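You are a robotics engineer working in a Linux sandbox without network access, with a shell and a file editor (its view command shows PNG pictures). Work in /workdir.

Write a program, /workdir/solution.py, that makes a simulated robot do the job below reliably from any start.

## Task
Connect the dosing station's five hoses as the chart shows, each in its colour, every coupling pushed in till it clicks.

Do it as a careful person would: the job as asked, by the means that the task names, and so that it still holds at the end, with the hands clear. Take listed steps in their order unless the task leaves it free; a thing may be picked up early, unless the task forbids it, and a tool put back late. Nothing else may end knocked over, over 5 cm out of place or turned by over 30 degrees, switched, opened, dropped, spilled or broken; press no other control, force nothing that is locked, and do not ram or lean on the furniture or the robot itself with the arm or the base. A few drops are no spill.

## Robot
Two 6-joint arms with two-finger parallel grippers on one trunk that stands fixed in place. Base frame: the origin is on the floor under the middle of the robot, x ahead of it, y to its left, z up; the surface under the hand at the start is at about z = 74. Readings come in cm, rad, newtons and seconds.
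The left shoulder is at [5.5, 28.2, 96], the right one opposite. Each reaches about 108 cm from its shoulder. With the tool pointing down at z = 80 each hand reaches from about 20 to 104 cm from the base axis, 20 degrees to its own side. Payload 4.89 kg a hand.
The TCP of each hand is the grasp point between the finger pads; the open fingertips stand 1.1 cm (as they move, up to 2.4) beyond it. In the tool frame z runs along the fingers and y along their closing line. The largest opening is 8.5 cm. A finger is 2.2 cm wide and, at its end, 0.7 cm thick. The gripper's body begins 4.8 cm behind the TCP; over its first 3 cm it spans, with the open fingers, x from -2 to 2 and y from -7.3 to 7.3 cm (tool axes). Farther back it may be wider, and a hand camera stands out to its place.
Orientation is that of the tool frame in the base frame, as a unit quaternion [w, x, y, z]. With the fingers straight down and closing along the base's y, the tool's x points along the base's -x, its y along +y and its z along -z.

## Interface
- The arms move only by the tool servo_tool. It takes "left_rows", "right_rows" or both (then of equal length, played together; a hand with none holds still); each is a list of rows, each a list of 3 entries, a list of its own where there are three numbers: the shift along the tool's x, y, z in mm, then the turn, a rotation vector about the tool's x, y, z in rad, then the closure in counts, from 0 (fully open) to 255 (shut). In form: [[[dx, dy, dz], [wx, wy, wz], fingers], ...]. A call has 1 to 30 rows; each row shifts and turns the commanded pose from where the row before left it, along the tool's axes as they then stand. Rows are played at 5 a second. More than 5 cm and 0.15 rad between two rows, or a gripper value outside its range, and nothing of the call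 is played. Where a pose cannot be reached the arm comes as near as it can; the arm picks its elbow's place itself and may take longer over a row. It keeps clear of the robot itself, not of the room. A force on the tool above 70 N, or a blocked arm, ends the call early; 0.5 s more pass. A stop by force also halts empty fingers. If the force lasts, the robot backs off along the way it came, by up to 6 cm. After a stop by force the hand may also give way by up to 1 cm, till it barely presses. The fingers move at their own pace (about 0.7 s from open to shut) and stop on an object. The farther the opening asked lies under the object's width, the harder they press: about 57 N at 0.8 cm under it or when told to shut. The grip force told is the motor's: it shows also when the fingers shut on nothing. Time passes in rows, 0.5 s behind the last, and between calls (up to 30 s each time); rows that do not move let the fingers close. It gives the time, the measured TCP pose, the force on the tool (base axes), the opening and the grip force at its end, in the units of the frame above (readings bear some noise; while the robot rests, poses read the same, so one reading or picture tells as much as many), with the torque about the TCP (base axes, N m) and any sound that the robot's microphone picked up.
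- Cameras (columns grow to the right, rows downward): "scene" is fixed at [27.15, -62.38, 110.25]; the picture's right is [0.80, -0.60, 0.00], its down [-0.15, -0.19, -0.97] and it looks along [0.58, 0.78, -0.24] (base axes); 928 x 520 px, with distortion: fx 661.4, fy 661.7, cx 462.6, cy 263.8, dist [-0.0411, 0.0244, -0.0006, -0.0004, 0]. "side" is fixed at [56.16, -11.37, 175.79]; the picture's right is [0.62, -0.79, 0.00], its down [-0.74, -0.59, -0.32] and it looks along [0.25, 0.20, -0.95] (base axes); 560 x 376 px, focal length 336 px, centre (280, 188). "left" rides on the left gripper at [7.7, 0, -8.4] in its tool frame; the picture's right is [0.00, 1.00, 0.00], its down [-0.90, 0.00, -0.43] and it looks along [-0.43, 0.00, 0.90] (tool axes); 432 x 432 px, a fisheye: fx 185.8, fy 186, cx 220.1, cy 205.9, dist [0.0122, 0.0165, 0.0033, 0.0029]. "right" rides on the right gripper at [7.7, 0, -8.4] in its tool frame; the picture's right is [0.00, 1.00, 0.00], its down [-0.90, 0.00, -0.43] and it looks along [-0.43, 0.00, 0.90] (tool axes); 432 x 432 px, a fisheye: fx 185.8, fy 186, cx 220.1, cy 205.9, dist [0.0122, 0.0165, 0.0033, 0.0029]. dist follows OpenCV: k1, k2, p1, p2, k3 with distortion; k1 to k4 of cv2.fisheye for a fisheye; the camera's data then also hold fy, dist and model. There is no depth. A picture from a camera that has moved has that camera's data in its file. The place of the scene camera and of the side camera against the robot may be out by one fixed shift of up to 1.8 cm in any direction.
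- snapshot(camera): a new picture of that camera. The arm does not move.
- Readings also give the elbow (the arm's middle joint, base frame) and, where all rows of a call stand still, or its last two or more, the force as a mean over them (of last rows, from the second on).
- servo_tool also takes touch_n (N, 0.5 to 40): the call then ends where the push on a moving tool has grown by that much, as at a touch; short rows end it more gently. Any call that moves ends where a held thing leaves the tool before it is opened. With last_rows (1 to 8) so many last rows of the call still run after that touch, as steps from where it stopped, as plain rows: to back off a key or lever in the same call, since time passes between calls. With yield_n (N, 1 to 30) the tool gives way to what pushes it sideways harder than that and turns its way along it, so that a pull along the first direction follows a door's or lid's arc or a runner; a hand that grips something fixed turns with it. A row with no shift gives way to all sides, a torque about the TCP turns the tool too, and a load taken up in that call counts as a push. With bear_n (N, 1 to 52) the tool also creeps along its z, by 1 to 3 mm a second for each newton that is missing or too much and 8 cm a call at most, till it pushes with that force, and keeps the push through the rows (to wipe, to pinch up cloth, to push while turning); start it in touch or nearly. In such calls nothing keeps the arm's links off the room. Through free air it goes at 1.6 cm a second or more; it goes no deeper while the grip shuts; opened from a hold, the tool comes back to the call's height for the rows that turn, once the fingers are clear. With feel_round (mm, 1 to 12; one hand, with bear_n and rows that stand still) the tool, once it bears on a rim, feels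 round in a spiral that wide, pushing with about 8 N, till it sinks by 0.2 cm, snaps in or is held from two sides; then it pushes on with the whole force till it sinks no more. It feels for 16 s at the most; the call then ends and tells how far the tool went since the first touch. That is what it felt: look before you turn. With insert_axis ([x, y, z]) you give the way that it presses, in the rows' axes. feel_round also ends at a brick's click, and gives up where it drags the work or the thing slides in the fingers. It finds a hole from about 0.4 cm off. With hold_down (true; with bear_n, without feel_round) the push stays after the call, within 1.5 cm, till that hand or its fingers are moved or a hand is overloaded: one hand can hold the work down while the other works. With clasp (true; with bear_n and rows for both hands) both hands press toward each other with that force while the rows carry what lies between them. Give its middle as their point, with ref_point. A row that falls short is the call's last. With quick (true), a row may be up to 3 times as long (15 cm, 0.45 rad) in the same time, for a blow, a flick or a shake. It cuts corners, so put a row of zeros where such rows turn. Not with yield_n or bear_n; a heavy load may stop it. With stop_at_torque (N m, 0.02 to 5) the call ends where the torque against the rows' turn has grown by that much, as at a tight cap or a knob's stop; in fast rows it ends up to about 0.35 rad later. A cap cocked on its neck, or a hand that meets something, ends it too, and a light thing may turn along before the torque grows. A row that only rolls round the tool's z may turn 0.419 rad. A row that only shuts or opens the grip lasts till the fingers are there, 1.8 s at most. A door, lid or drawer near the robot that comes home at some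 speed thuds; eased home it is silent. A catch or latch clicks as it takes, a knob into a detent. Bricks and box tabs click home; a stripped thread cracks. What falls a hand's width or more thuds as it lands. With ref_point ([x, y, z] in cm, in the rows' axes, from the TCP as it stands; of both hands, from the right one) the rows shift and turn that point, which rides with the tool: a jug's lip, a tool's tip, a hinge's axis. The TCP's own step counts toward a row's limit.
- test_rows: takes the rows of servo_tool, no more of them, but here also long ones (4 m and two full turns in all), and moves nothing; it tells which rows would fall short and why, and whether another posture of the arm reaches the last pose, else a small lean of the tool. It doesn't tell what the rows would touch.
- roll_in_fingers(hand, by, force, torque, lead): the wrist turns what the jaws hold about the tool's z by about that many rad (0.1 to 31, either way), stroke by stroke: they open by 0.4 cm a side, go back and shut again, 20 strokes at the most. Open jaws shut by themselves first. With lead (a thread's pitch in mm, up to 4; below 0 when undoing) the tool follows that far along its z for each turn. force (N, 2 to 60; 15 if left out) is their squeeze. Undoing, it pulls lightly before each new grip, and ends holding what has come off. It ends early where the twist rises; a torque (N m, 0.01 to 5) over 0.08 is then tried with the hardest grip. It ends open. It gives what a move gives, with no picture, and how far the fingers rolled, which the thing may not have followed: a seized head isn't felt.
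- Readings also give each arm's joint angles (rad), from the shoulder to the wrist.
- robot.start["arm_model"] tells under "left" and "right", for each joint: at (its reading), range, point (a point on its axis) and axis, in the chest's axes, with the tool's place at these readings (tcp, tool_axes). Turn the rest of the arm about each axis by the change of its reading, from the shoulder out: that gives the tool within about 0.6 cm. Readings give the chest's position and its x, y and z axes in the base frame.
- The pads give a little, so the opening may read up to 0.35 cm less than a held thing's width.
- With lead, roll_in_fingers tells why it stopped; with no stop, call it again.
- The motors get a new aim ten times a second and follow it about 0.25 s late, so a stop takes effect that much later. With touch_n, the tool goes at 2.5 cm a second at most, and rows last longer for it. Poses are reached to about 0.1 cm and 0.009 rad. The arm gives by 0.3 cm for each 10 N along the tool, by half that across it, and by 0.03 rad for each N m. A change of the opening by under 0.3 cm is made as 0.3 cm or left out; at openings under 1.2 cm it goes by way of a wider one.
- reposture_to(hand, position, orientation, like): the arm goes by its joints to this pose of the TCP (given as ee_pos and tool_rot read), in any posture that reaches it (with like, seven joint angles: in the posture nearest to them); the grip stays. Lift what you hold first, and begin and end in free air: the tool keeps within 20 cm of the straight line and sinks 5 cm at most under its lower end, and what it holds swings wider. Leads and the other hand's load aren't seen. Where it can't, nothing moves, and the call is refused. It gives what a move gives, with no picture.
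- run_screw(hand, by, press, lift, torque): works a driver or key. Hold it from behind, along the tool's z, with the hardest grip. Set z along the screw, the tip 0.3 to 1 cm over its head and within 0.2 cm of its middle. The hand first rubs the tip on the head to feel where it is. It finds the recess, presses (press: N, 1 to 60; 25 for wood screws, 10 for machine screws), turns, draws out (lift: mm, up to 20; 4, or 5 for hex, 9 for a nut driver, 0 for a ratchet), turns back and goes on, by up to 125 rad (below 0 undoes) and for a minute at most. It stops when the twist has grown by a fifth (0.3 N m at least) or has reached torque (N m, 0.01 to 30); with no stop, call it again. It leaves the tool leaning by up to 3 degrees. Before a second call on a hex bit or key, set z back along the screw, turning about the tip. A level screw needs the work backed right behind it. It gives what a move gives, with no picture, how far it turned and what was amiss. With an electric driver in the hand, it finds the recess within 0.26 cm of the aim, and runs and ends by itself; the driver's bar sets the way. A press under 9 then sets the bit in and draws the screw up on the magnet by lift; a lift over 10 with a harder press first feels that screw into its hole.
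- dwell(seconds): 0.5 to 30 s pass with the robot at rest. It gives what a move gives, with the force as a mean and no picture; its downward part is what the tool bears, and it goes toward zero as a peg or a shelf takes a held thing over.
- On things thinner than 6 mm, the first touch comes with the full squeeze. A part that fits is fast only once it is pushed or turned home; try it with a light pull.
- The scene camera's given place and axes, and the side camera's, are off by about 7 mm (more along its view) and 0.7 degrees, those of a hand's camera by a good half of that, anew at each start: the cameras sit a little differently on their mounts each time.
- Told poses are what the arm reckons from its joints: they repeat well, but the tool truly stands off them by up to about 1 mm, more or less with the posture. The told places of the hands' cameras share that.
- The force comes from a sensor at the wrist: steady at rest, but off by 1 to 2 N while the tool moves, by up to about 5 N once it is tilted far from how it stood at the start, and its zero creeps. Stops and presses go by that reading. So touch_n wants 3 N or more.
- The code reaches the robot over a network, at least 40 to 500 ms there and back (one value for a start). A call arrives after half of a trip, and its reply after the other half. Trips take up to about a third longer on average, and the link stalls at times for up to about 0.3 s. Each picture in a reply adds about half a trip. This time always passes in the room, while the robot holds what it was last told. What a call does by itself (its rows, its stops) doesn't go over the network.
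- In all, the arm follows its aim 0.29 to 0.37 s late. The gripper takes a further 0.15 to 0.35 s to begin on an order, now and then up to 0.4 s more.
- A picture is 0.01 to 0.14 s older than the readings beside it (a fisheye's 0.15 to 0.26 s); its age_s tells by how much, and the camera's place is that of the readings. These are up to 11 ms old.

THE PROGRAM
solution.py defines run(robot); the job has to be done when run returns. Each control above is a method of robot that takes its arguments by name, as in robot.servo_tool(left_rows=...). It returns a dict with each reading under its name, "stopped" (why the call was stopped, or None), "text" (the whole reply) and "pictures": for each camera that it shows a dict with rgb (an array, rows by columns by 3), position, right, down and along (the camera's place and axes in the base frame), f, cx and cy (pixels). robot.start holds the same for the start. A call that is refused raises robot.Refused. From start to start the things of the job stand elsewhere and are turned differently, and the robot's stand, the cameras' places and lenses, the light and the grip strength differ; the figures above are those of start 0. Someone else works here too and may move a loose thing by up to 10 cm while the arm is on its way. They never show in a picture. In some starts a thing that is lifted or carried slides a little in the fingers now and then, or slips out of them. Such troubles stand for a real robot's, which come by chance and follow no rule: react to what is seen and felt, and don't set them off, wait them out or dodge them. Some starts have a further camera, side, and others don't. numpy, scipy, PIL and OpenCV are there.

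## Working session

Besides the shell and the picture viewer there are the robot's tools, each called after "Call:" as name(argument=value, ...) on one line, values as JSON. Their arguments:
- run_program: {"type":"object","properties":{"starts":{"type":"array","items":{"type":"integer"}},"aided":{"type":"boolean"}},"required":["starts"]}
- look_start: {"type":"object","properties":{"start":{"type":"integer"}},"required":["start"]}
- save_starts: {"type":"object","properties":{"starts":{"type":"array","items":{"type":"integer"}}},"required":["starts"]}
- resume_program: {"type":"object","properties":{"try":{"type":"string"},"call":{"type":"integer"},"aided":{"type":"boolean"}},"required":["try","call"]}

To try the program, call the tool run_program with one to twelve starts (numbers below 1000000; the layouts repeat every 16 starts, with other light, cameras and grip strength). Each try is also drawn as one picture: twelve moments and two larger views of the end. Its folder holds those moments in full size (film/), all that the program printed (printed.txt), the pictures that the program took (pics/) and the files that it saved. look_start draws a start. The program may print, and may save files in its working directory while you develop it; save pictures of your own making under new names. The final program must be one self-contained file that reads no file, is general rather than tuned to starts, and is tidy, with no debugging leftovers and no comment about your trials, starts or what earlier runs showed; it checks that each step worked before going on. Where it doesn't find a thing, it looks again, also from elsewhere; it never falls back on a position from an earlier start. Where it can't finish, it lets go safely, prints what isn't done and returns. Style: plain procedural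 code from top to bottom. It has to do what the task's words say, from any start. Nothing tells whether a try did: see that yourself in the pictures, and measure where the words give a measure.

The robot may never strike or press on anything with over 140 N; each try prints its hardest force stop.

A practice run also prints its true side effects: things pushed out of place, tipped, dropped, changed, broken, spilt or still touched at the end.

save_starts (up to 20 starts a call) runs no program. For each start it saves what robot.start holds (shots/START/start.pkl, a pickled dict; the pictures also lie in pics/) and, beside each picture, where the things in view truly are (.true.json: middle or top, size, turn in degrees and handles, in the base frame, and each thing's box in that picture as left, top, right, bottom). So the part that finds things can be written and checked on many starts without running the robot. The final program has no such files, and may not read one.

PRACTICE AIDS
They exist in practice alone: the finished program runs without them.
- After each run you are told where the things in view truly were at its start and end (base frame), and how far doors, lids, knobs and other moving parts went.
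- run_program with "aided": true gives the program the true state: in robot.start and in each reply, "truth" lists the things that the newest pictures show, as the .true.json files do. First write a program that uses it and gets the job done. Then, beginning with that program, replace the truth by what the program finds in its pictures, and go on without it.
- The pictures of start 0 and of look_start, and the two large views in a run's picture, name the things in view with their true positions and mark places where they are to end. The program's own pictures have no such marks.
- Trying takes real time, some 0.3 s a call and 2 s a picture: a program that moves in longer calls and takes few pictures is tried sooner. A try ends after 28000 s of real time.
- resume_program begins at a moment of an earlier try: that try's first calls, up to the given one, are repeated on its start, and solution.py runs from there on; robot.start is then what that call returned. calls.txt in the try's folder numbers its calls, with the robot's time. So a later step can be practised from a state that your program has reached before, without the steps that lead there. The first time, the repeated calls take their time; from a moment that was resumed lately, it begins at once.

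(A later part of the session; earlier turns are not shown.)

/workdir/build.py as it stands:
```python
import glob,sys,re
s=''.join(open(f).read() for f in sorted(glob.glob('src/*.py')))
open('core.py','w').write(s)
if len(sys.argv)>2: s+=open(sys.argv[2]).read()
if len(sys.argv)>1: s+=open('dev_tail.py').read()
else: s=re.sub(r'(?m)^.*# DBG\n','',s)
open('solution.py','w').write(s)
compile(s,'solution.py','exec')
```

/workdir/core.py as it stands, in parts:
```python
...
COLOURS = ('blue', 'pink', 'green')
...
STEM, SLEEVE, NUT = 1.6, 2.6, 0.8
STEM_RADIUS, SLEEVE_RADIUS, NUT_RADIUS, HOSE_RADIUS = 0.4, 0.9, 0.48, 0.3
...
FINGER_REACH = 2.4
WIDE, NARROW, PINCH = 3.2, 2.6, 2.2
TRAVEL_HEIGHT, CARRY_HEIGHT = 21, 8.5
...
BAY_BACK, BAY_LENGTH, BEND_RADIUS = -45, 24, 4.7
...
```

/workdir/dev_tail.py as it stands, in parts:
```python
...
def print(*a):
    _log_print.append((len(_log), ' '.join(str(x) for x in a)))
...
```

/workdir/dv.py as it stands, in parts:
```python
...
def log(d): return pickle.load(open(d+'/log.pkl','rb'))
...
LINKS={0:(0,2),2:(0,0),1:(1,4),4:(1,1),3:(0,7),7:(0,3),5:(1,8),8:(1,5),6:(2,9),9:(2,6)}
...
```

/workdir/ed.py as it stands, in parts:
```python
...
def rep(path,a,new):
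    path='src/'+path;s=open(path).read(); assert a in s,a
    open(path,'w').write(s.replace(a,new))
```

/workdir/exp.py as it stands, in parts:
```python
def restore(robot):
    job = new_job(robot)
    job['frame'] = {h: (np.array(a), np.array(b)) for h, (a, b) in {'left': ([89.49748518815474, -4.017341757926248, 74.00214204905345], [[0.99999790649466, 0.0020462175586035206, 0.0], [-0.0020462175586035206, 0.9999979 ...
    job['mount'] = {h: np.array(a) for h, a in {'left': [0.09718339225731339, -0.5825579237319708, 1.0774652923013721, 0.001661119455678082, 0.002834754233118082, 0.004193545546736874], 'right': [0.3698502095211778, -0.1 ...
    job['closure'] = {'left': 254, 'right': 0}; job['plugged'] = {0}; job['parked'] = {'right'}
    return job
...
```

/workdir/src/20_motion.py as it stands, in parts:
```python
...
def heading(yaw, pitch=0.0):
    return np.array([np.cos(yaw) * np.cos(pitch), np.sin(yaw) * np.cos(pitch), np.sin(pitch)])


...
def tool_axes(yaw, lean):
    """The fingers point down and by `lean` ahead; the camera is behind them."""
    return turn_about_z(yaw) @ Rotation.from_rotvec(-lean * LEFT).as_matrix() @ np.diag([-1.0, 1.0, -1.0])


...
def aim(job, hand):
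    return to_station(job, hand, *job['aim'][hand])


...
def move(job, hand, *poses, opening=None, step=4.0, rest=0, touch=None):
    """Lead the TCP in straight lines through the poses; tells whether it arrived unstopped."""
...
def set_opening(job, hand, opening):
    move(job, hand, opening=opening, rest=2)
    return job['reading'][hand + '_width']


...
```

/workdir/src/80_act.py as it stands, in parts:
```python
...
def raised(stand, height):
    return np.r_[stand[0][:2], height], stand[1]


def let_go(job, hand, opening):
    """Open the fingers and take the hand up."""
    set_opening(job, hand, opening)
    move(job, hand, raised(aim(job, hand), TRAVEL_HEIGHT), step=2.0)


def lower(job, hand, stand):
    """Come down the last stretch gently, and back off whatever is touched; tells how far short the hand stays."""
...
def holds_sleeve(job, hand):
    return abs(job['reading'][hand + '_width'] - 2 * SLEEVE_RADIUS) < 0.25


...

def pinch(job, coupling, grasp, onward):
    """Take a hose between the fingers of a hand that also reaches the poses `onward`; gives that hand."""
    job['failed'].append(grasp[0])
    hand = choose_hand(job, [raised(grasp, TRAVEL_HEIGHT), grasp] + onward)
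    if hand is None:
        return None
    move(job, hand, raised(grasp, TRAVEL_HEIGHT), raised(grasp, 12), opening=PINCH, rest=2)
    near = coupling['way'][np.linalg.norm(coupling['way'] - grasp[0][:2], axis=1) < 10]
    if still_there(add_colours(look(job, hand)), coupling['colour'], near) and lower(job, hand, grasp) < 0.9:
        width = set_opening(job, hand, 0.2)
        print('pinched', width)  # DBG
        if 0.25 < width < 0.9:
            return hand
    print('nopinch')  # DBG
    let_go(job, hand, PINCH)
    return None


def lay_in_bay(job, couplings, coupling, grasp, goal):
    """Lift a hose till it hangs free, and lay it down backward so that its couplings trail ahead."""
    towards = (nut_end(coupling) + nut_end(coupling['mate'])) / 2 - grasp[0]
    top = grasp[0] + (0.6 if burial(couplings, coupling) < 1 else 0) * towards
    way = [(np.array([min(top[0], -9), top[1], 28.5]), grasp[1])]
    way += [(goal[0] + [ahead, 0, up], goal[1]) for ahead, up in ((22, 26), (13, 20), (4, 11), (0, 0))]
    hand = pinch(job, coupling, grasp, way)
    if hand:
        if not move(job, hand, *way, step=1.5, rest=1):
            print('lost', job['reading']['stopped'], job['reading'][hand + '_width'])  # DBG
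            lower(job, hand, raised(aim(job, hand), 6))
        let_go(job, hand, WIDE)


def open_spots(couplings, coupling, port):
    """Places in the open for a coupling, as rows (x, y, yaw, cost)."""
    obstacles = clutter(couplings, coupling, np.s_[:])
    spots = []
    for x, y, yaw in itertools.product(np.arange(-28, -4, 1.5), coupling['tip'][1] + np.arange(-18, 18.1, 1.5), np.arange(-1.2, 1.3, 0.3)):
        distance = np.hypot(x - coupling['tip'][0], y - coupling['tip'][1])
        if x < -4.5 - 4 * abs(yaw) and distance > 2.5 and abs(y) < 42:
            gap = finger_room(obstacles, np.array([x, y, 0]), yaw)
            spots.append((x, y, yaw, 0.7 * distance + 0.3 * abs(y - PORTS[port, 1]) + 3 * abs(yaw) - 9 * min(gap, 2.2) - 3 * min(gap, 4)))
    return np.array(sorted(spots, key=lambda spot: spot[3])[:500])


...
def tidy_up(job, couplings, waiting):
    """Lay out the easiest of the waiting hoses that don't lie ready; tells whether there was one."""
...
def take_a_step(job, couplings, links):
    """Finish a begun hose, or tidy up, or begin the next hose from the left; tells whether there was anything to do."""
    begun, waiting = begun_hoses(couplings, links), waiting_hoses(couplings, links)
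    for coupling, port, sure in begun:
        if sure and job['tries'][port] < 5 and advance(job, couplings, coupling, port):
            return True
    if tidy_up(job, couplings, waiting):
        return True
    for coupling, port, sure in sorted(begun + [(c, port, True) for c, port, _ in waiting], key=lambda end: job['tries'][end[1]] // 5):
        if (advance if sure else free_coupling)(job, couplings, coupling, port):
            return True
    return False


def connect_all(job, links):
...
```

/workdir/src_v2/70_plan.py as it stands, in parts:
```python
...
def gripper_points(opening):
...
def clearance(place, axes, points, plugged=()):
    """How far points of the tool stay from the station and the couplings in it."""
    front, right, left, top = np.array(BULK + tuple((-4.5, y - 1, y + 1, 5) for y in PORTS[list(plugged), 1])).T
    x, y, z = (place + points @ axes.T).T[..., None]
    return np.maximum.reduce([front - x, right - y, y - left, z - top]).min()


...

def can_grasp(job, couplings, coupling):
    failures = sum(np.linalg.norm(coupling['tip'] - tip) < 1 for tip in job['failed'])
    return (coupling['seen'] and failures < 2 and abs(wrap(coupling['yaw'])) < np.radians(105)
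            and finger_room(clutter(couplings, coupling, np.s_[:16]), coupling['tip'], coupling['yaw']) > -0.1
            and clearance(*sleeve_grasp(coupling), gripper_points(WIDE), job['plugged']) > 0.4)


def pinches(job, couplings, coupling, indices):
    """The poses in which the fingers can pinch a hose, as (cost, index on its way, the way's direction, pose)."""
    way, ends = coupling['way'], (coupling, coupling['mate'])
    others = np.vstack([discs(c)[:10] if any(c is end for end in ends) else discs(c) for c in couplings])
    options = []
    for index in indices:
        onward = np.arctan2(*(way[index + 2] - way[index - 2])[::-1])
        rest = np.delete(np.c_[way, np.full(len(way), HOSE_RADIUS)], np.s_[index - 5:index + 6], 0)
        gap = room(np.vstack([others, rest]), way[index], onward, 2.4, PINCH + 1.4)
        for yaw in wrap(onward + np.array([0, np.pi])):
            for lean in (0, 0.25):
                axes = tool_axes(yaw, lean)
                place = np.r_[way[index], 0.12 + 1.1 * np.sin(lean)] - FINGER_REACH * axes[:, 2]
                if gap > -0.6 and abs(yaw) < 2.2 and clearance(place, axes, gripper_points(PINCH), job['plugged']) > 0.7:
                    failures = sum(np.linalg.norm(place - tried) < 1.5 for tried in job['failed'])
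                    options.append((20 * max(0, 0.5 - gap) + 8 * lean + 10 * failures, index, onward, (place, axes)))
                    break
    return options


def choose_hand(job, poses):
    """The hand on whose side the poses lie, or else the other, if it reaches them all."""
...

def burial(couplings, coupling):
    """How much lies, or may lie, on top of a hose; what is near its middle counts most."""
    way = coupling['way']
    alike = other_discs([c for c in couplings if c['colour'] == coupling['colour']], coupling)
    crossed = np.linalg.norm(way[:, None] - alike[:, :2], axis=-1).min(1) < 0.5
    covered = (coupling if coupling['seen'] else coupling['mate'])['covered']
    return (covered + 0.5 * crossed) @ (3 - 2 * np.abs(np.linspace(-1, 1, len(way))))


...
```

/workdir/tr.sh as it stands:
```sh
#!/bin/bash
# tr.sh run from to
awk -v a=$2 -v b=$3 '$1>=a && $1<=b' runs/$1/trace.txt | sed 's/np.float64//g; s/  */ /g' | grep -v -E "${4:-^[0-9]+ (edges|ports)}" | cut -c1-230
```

```bash
cd /workdir && ./tr.sh 018_start1002 30 82 | cut -c1-260;  ./tr.sh 018_start1002 570 700 | cut -c1-260; grep -h INJECT.drop runs/018*/trace.txt | grep lay
```

```text
35 seen b(-6,-2,0 d17 s27) b(-5,6,-7 d16 s27) b(-11,35,0 d9 s28) b(-11,26,0 d10 s28) p(-14,-11,-7 d12 s28) p(-5,10,-7 d15 s28) p(-13,-3,-7 d12 s28) p(-5,4,7 d15 s28) g(-4,-22,7 d6 s27) g(-4,-31,7 d7 s27)
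35 lay green 6 [-26. -27.1 2.5] [-45. -45. 3.1] [(1, 6), (3, 30), (5, 10), (6, 0)]
42 pinched 0.57
44 INJECT drop lay_in_bay [-16.7 -29.8 28.6]
46 lost None 0.0
59 seen b(-6,-2,0 d16 s27) b(-11,26,0 d9 s28) b(-5,6,-7 d17 s27) b(-11,35,0 d10 s28) p(-5,10,0 d16 s28) p(-14,-11,-7 d13 s28) p(-5,4,7 d16 s28) p(-13,-3,-7 d12 s28) g(-18,-35,-180 d39 s1) g(-19,-25,-180 d37 s1) g(-24,-26,-174 d39 
59 lay pink 5 [-35.6 -4.4 2.5] [-45. -27. 3.1] [(1, 6), (3, 31), (5, 4)]
67 pinched 0.51
80 seen b(-6,-2,0 d15 s27) b(-5,6,-7 d15 s27) b(-11,26,0 d10 s28) b(-11,35,0 d10 s28) p(-5,10,0 d15 s28) p(-23,-21,0 d5 s27) p(-23,-32,0 d5 s27) p(-5,4,7 d16 s28) g(-19,-25,-180 d52 s3) g(-18,-35,-180 d50 s3)
80 lay pink 1 [-27.4 6.7 2.5] [-45. 13. 3.1] [(1, 6), (3, 9)]
578 seen b0(2,34,0 d19 s28) b2(2,14,0 d20 s28) b3(2,8,0 d17 s27) b7(2,-18,0 d17 s27) p1(2,24,0 d26 s27) p4(2,2,0 d27 s27) p5(2,-4,0 d12 s27) p8(2,-24,0 d12 s27) g(-18,-36,-172 d34 s2132) g(-9,-33,38 d58 s2132) g(-8,-4,25 d34 s2132
578 lay green 6 [ -6.7 -27.1 2.5] [-38.2 -40.3 3.1] [(6, 28)]
582 nopinch
593 seen b0(2,34,0 d19 s28) b2(2,14,0 d19 s28) b3(2,8,0 d16 s27) b7(2,-18,0 d17 s27) p1(2,24,0 d27 s27) p4(2,2,0 d28 s27) p5(2,-4,0 d12 s27) p8(2,-24,0 d12 s27) g(-18,-36,-172 d34 s2741) g(-13,-37,-120 d38 s2741) g(-8,-5,17 d34 s2
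602 seen b0(2,34,0 d19 s27) b2(2,14,0 d18 s27) b3(2,8,0 d15 s27) b7(2,-18,0 d15 s27) p1(2,24,0 d25 s26) p4(2,2,0 d25 s26) p5(2,-4,0 d12 s27) p8(2,-24,0 d12 s27) g(-18,-36,-172 d19 s11) g(-13,-37,-120 d23 s11) g(-22,-37,-166 d19 s1
611 seen b0(2,34,0 d18 s27) b2(2,14,0 d19 s27) b3(2,8,0 d19 s28) b7(2,-18,0 d19 s28) p1(2,24,0 d28 s22) p4(2,2,0 d29 s22) p5(2,-4,0 d12 s27) p8(2,-24,0 d12 s27) g(-18,-36,-172 d35 s3030) g(-14,-37,-120 d38 s3030) g(-9,-4,27 d35 s3
620 seen b0(2,34,0 d25 s22) b2(2,14,0 d24 s22) b3(2,8,0 d19 s22) b7(2,-18,0 d18 s22) p1(2,24,0 d26 s23) p4(2,2,0 d26 s23) p5(2,-4,0 d13 s25) p8(2,-24,0 d13 s25) g(-18,-36,-172 d19 s524) g(-4,-26,38 d41 s524) g(0,-24,18 d19 s524 gh
620 lay green 6 [ -3.9 -34.5 2.7] [-44.6 -43. 3. ] [(6, 31)]
626 pinched 0.19
626 nopinch
637 seen b0(2,34,0 d19 s27) b2(2,14,0 d19 s27) b3(2,8,0 d16 s27) b7(2,-18,0 d16 s27) p1(2,24,0 d27 s27) p4(2,2,0 d28 s27) p5(2,-4,0 d13 s27) p8(2,-24,0 d13 s27) g(-18,-35,-180 d34 s3003) g(-14,-37,-120 d37 s3003) g(-9,-4,28 d34 s3
646 seen b0(2,34,0 d19 s27) b2(2,14,0 d18 s27) b3(2,8,0 d15 s27) b7(2,-18,0 d15 s27) p1(2,24,0 d24 s27) p4(2,2,0 d24 s27) p5(2,-4,0 d13 s27) p8(2,-24,0 d13 s27) g(-18,-35,-180 d19 s8) g(-14,-37,-120 d23 s8) g(-22,-37,-167 d19 s8 g
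655 seen b0(2,34,0 d19 s27) b2(2,14,0 d19 s27) b3(2,8,0 d20 s27) b7(2,-18,0 d20 s27) p1(2,24,0 d27 s27) p4(2,2,0 d28 s27) p5(2,-4,0 d13 s28) p8(2,-24,0 d13 s28) g(-18,-35,-180 d34 s3059) g(-14,-37,-120 d38 s3059) g(-8,-4,25 d34 s3
664 seen b0(2,34,0 d25 s23) b2(2,14,0 d24 s23) b3(2,8,0 d20 s22) b7(2,-18,0 d19 s22) p1(2,24,0 d26 s22) p4(2,2,0 d25 s22) p5(2,-4,0 d14 s24) p8(2,-24,0 d14 s24) g(-18,-35,-180 d17 s32) g(-14,-37,-120 d18 s32) g(1,-26,7 d17 s32 gho
673 seen b0(2,34,0 d19 s28) b2(2,14,0 d19 s28) b3(2,8,0 d17 s27) b7(2,-18,0 d16 s27) p1(2,24,0 d27 s27) p4(2,2,0 d28 s27) p5(2,-4,0 d13 s27) p8(2,-24,0 d13 s27) g(-18,-35,-180 d34 s2988) g(-14,-37,-120 d37 s2988) g(-9,-4,27 d34 s2
674 Not connected: MANIFOLD 1, WATER
65 INJECT drop lay_in_bay [-28.8 -27.1  25.3]
90 INJECT drop lay_in_bay [-41.6  -9.   12.7]
44 INJECT drop lay_in_bay [-16.7 -29.8  28.6]
110 INJECT drop lay_in_bay [-44.3  -8.9   5.1]
124 INJECT drop lay_in_bay [-17.3  12.4  28.7]
149 INJECT drop lay_in_bay [-26.7  10.8  28.7]
83 INJECT drop lay_in_bay [-17.   16.1  28.8]
134 INJECT drop lay_in_bay [-40.2  -8.   14.8]
```

View /workdir/runs/018_start1002/film.png

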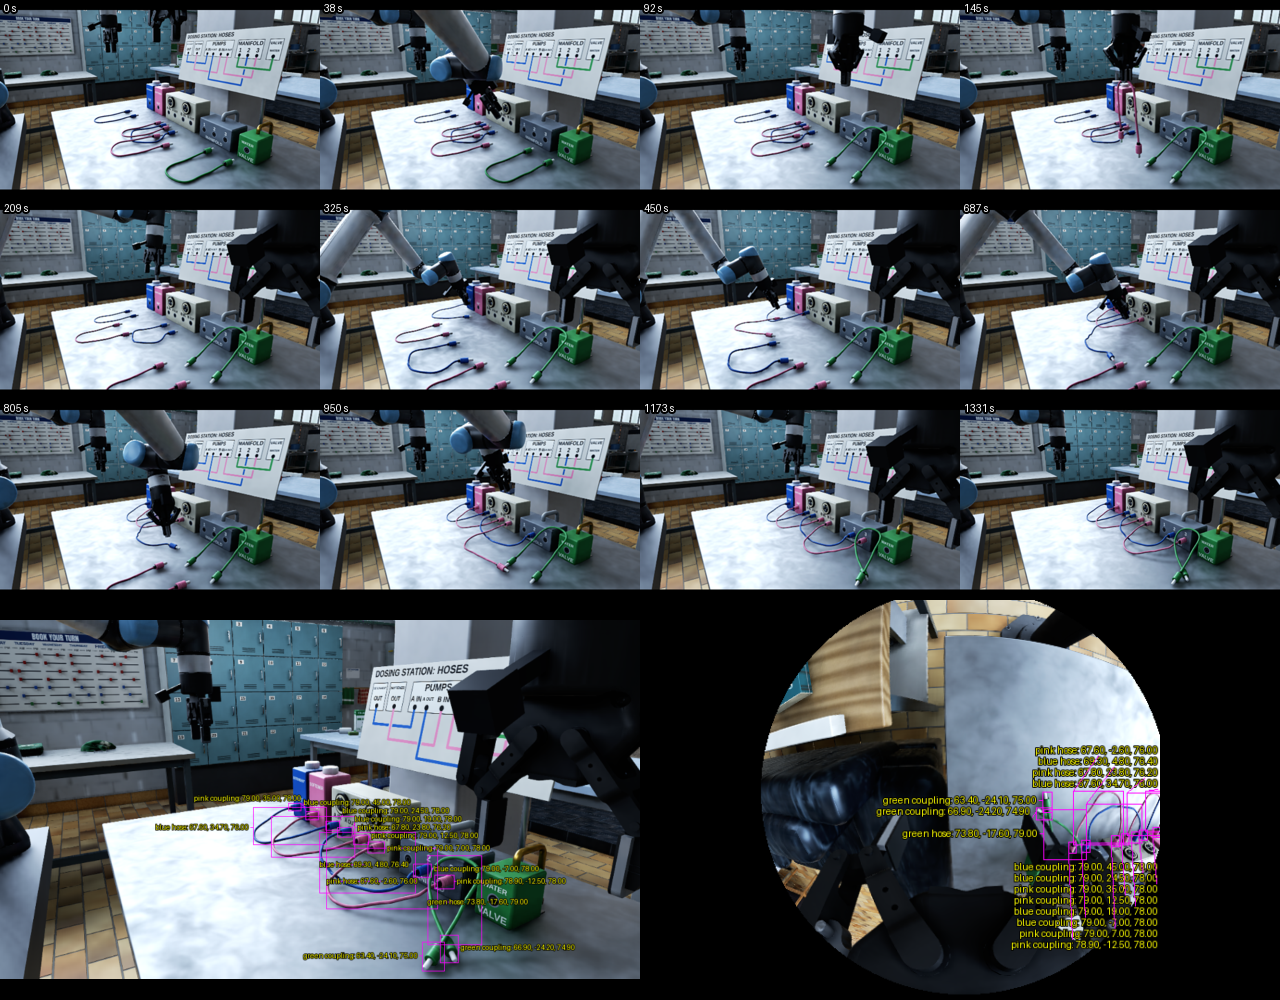

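```bash
cd /workdir && python3 - <<'E'
from ed import *
rep('80_act.py','''def open_spots(''','''def draw_off_station(job, couplings):
    """Draw a hose that has fallen against the station back by a sleeve; tells whether there was such a hose."""
    for coupling in couplings:
        ahead = heading(coupling['yaw'])
        middle, axes = coupling['tip'] - (STEM + SLEEVE / 2) * ahead, tool_axes(coupling['yaw'] + np.pi, 0)
        grasp = raised((middle, axes), FINGER_REACH + 0.2)
        if not (leans_on_station(coupling) and failures_near(job, coupling['tip']) < 2
                and clearance(*grasp, gripper_points(WIDE), job['plugged']) > 0.7):
            continue
        job['failed'].append(coupling['tip'])
        way = [(grasp[0] + by, axes) for by in ([0, 0, 2.5], [-17, 0, 2.5])]
        hand = choose_hand(job, [raised(grasp, TRAVEL_HEIGHT), grasp] + way)
        print('draw', COLOURS[coupling['colour']], coupling['tip'].round(1), hand)  # DBG
        if hand:
            move(job, hand, raised(grasp, TRAVEL_HEIGHT), opening=WIDE)
            if lower(job, hand, grasp) < 0.9:
                set_opening(job, hand, 0)
                if holds_sleeve(job, hand):
                    move(job, hand, *way, step=0.5, touch=12)
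                    lower(job, hand, raised(aim(job, hand), grasp[0][2] + 0.5))
            let_go(job, hand, WIDE)
            return True
    return False


def open_spots(''')
rep('70_plan.py','''def can_grasp(job, couplings, coupling):
    failures = sum(np.linalg.norm(coupling['tip'] - tip) < 1 for tip in job['failed'])
    return (coupling['seen'] and failures < 2 and''','''def failures_near(job, place):
    return sum(np.linalg.norm(place - tried) < 1.2 for tried in job['failed'])


def can_grasp(job, couplings, coupling):
    return (coupling['seen'] and failures_near(job, coupling['tip']) < 2 and''')
rep('70_plan.py','''                    failures = sum(np.linalg.norm(place - tried) < 1.5 for tried in job['failed'])
                    options.append((20 * max(0, 0.5 - gap) + 8 * lean + 10 * failures, index, onward, (place, axes)))
''','''                    cost = 20 * max(0, 0.5 - gap) + 8 * lean + 10 * failures_near(job, place)
                    options.append((cost, index, onward, (place, axes)))
''')
rep('70_plan.py','''def burial(''','''def leans_on_station(coupling):
    """Whether a loose hose's coupling points away from the station and is too near it for the hose to lie flat."""
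    away = -np.cos(coupling['yaw'])
    return coupling['seen'] and coupling['mate']['port'] is None and away > 0.3 and coupling['tip'][0] + BAY_LENGTH * away > 0


def burial(''')
rep('80_act.py','''    if tidy_up(job, couplings, waiting):''','''    if draw_off_station(job, couplings) or tidy_up(job, couplings, waiting):''')
E
cat > b4.py <<'E'
ROUNDS = 4
def run(robot):
    job = restore(robot)
    connect_all(job, LINKS)
E
python3 - <<'E'
from dv import *
L=log('runs/018_start1002')
for i in list(range(44,53))+list(range(562,572)): print(i+1,L[i]['name'],list(L[i]['kw'].keys())[:1],L[i]['stack'][:4])
E
```

```text
45 servo_tool ['right_rows'] ['move', 'move', 'lay_in_bay', 'tidy_up']
46 servo_tool ['right_rows'] ['move', 'move', 'lay_in_bay', 'tidy_up']
47 servo_tool ['right_rows'] ['move', 'move', 'lower', 'lay_in_bay']
48 servo_tool ['right_rows'] ['move', 'move', 'lower', 'lay_in_bay']
49 servo_tool ['right_rows'] ['move', 'move', 'set_opening', 'let_go']
50 servo_tool ['right_rows'] ['move', 'move', 'let_go', 'lay_in_bay']
51 servo_tool ['right_rows'] ['move', 'move', 'survey', 'connect_all']
52 snapshot ['camera'] ['look', 'survey', 'connect_all', 'run']
53 servo_tool ['right_rows'] ['move', 'move', 'survey', 'connect_all']
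563 servo_tool ['right_rows'] ['move', 'move', 'press', 'press']
564 servo_tool ['right_rows'] ['move', 'move', 'press', 'press']
565 servo_tool ['right_rows'] ['move', 'move', 'press', 'press']
566 servo_tool ['right_rows'] ['move', 'move', 'press', 'press']
567 servo_tool ['right_rows'] ['move', 'move', 'press', 'press']
568 servo_tool ['right_rows'] ['move', 'move', 'set_opening', 'connect']
569 servo_tool ['right_rows'] ['move', 'move', 'connect', 'advance']
570 servo_tool ['right_rows'] ['move', 'move', 'survey', 'connect_all']
571 snapshot ['camera'] ['look', 'survey', 'connect_all', 'run']
572 servo_tool ['right_rows'] ['move', 'move', 'survey', 'connect_all']
```

```bash
cd /workdir && python3 - <<'E'
from ed import *
rep('80_act.py','''        if not move(job, hand, *way, step=1.5, rest=1):
            print('lost', job['reading']['stopped'], job['reading'][hand + '_width'])  # DBG
''','''        if not move(job, hand, *way, step=1.5, rest=1) and holds_hose(job, hand):
            print('stopped', job['reading']['stopped'], job['reading'][hand + '_width'])  # DBG
''')
rep('80_act.py','''        width = set_opening(job, hand, 0.2)
        print('pinched', width)  # DBG
        if 0.25 < width < 0.9:
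''','''        set_opening(job, hand, 0.2)
        print('pinched', job['reading'][hand + '_width'])  # DBG
        if holds_hose(job, hand):
''')
rep('80_act.py','''def pinch(job''','''def holds_hose(job, hand):
    return abs(job['reading'][hand + '_width'] - 2 * HOSE_RADIUS) < 0.33


def pinch(job''')
rep('20_motion.py','''    move(job, hand, opening=opening, rest=2)
    return job['reading'][hand + '_width']
''','''    move(job, hand, opening=opening, rest=2)
''')
E
grep -n "= set_opening\|(set_opening" src/*.py; python3 mkres.py 018_start1002 50 b4.py && python3 build.py dev exp.py
```

```text
(no output)
```

Call:
resume_program(try="018_start1002", call=50)

```text
start 1002: the program ran to its end; ended at 306 s after 83 calls; force stops 0; side effects: none; picture: runs/019_start1002/film.png
truly, at the start (base frame, cm): blue hose middle [54.1, 41.8, 74.4]; blue coupling middle [66.5, 46.1, 74.9], turned -91.0 degrees; blue coupling middle [66.3, 37.1, 74.9], turned -91.0 degrees; pink hose middle [59.9, 17.9, 74.6]; pink coupling middle [72.3, 21.4, 74.9], turned -94.0 degrees; pink coupling middle [72.2, 14.3, 74.9], turned -87.0 degrees; blue hose middle [60.4, 12.4, 74.7]; blue coupling middle [72.7, 17.4, 74.9], turned -98.0 degrees; blue coupling middle [71.4, 8.5, 74.9], turned -97.0 degrees; pink hose middle [51.5, 6.0, 74.7]; pink coupling middle [64.3, 9.0, 74.9], turned -96.0 degrees; pink coupling middle [63.2, 0.2, 74.9], turned -97.0 degrees; green hose middle [61.2, -15.6, 74.4]; green coupling middle [73.5, -11.0, 74.9], turned -89.0 degrees; green coupling middle [73.6, -20.0, 74.9], turned -89.0 degrees
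truly, at the end (base frame, cm): blue hose middle [54.1, 41.8, 74.4]; blue coupling middle [66.5, 46.1, 74.9], turned -91.0 degrees; blue coupling middle [66.3, 37.1, 74.9], turned -91.0 degrees; pink hose middle [41.9, 24.0, 74.4]; pink coupling middle [54.2, 29.2, 74.9], turned -90.0 degrees; pink coupling middle [54.1, 17.9, 74.9], turned -95.0 degrees; blue hose middle [60.6, 12.2, 74.8]; blue coupling middle [72.9, 17.3, 74.9], turned -96.0 degrees; blue coupling middle [71.4, 8.5, 74.9], turned -97.0 degrees; pink hose middle [42.0, -15.5, 74.4]; pink coupling middle [54.1, -9.7, 74.9], turned -87.0 degrees; pink coupling middle [54.4, -21.0, 74.9], turned -92.0 degrees; green hose middle [41.8, -33.5, 74.6]; green coupling middle [54.3, -38.4, 75.0], turned 90.0 degrees; green coupling middle [54.0, -28.6, 75.1], turned 91.0 degrees
pinched 0.51 | real s 287
```

```bash
cd /workdir && ./tr.sh 019_start1002 0 200 | cut -c1-260
```

```text
9 seen b(-6,-2,0 d16 s27) b(-11,26,0 d9 s28) b(-5,6,-7 d16 s27) b(-11,35,0 d10 s28) p(-14,-11,-7 d12 s28) p(-5,10,0 d17 s28) p(-13,-3,-7 d12 s28) p(-5,4,7 d17 s28) g(-18,-35,-180 d52 s1) g(-19,-25,-180 d53 s1)
11 draw green [-18. -34.6 0.9] right
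30 seen b(-6,-2,0 d18 s27) b(-5,6,-7 d17 s27) b(-11,26,0 d9 s28) b(-11,35,0 d10 s28) p(-14,-11,-7 d12 s28) p(-5,10,-7 d17 s28) p(-13,-3,-7 d12 s28) p(-5,4,7 d17 s28) g(-35,-34,165 d4 s27) g(-25,-19,135 d4 s27)
30 lay green 6 [-12.1 -37. 2.5] [-45. -45. 3.1] [(1, 6), (3, 30), (5, 8), (6, 1)]
37 pinched 0.57
51 seen b(-6,-2,0 d17 s27) b(-11,35,0 d9 s28) b(-11,26,0 d10 s28) b(-5,6,-7 d18 s27) p(-5,10,0 d16 s28) p(-14,-11,-7 d11 s28) p(-13,-3,-7 d11 s28) p(-5,4,7 d17 s28) g(-23,-40,0 d4 s27) g(-23,-49,0 d4 s27)
51 lay pink 5 [-35.6 -4.3 2.5] [-45. -27. 3.1] [(1, 6), (3, 31), (5, 0)]
59 pinched 0.51
72 seen b(-6,-2,0 d16 s27) b(-5,6,-7 d17 s27) b(-11,26,0 d10 s28) b(-11,35,0 d10 s28) p(-23,-32,0 d5 s27) p(-5,10,-7 d15 s28) p(-23,-20,7 d6 s27) p(-5,4,7 d16 s28) g(-23,-40,0 d3 s27) g(-23,-49,0 d3 s27)
72 lay pink 1 [-27.3 6.6 2.5] [-45. 13. 3.1] [(1, 6), (3, 8)]
79 pinched 0.51
```

```bash
cd /workdir && python3 build.py && awk 'length>120{print FNR": "$0}' solution.py
```

```text
362:     if len(ends) != len(PORTS) or np.abs(np.diff(ends) / np.ptp(ends) - np.diff(PORTS[:, 1]) / -np.ptp(PORTS[:, 1])).max() > 0.05:
438:         likely = (weights > 1e-4) * np.clip(1 - 0.06 * level - 0.02 * max(0, level - 1.5) * (-points[..., :1] - 14).clip(0), 0, 1)
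451:         weight = np.clip(np.minimum.reduce([along - back, front - along, across - inner, outer - across]) / CELL + 0.5, 0, 1)
465:                        + cv2.filter2D(dark, -1, b, borderType=cv2.BORDER_CONSTANT) for a, b in map(coupling_stencils, yaws)])
472:         found.append({'colour': colour, 'tip': middle + (SLEEVE / 2 + STEM) * heading(yaw), 'yaw': yaw, 'port': None, 'seen': True})
507:         totals = [fair + 3 * ((places - nut_end(end)[:2]) ** 2).sum(-1) + 6 * wrap(yaws - end['yaw']) ** 2 for end in ends]
526:             options.append((sum(traces[k][-1][0] + 14 if m == k else traces[k][m][0] for k, m in enumerate(mates)), mates))
584:     seen = np.maximum(shares[:, colour] / max(0.8 * np.percentile(shares[:, colour], 85), 0.3), sample(view['bright'], pixels))
603:         return np.concatenate([patch_misses(patch, *unpack(values), values[3], blur) for patch in patches] + [values[3:] * 1.5])
609:             values = min((values + [x, y, turn, 0] for x, y, turn in itertools.product((-0.4, 0, 0.4), (-0.4, 0, 0.4), (-0.15, 0, 0.15))),
647:                       ((1, front), (-1, row_of(STEM + SLEEVE, NUT_RADIUS)), (1, row_of(STEM + SLEEVE + NUT, HOSE_RADIUS)))])
706:     return (coupling['seen'] and failures_near(job, coupling['tip']) < 2 and abs(wrap(coupling['yaw'])) < np.radians(105)
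724:                 if gap > -0.6 and abs(yaw) < 2.2 and clearance(place, axes, gripper_points(PINCH), job['plugged']) > 0.7:
773:         ports = [port for port in bays if links[port][0] == colour and port not in plugged and links[port][1] not in plugged]
776:             if (coupling['colour'] == colour and coupling['seen'] and coupling['port'] is None and coupling['mate']['port'] is None
794:             and all(can_grasp(job, couplings, end) and abs(wrap(end['yaw'])) < 0.8 and (is_next or end['tip'][0] < -17) for end in ends))
800:     return coupling['seen'] and coupling['mate']['port'] is None and away > 0.3 and coupling['tip'][0] + BAY_LENGTH * away > 0
820:     """The cost of laying a hose in its bay now, where to pinch it and where to put that; None if it can't be pinched."""
823:                                                               & (others[:, 0] < BAY_BACK + BAY_LENGTH + 1))), bay + aside)
831:             cost += 0.6 * abs(index - middle) + (axes[0, 1] * bay < 0) + crowding + min(15, 2 * burial(couplings, coupling))
917:         if all(clearance(ends[0][0] + part * (ends[1][0] - ends[0][0]), Rotation.from_rotvec(part * twist).as_matrix() @ start[1],
1104:     for x, y, yaw in itertools.product(np.arange(-28, -4, 1.5), coupling['tip'][1] + np.arange(-18, 18.1, 1.5), np.arange(-1.2, 1.3, 0.3)):
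1108:             spots.append((x, y, yaw, 0.7 * distance + 0.3 * abs(y - PORTS[port, 1]) + 3 * abs(yaw) - 9 * min(gap, 2.2) - 3 * min(gap, 4)))
1119:     for pinch_cost, index, onward, (place, axes) in pinches(job, couplings, coupling, range(5, len(coupling['way']) // 2, 2)):
1130:                 cost += 6 * max(0, np.linalg.norm(home) + 2.5 * abs(wrap(np.arctan2(home[1], home[0]) - onward - twist)) - beyond)
1183:         if job['lifts'][port] < 4 + job['tries'][port] and not lies_ready(job, couplings, coupling, bay, port == waiting[0][1]):
1203:     for coupling, port, sure in sorted(begun + [(c, port, True) for c, port, _ in waiting], key=lambda end: job['tries'][end[1]] // 5):
```

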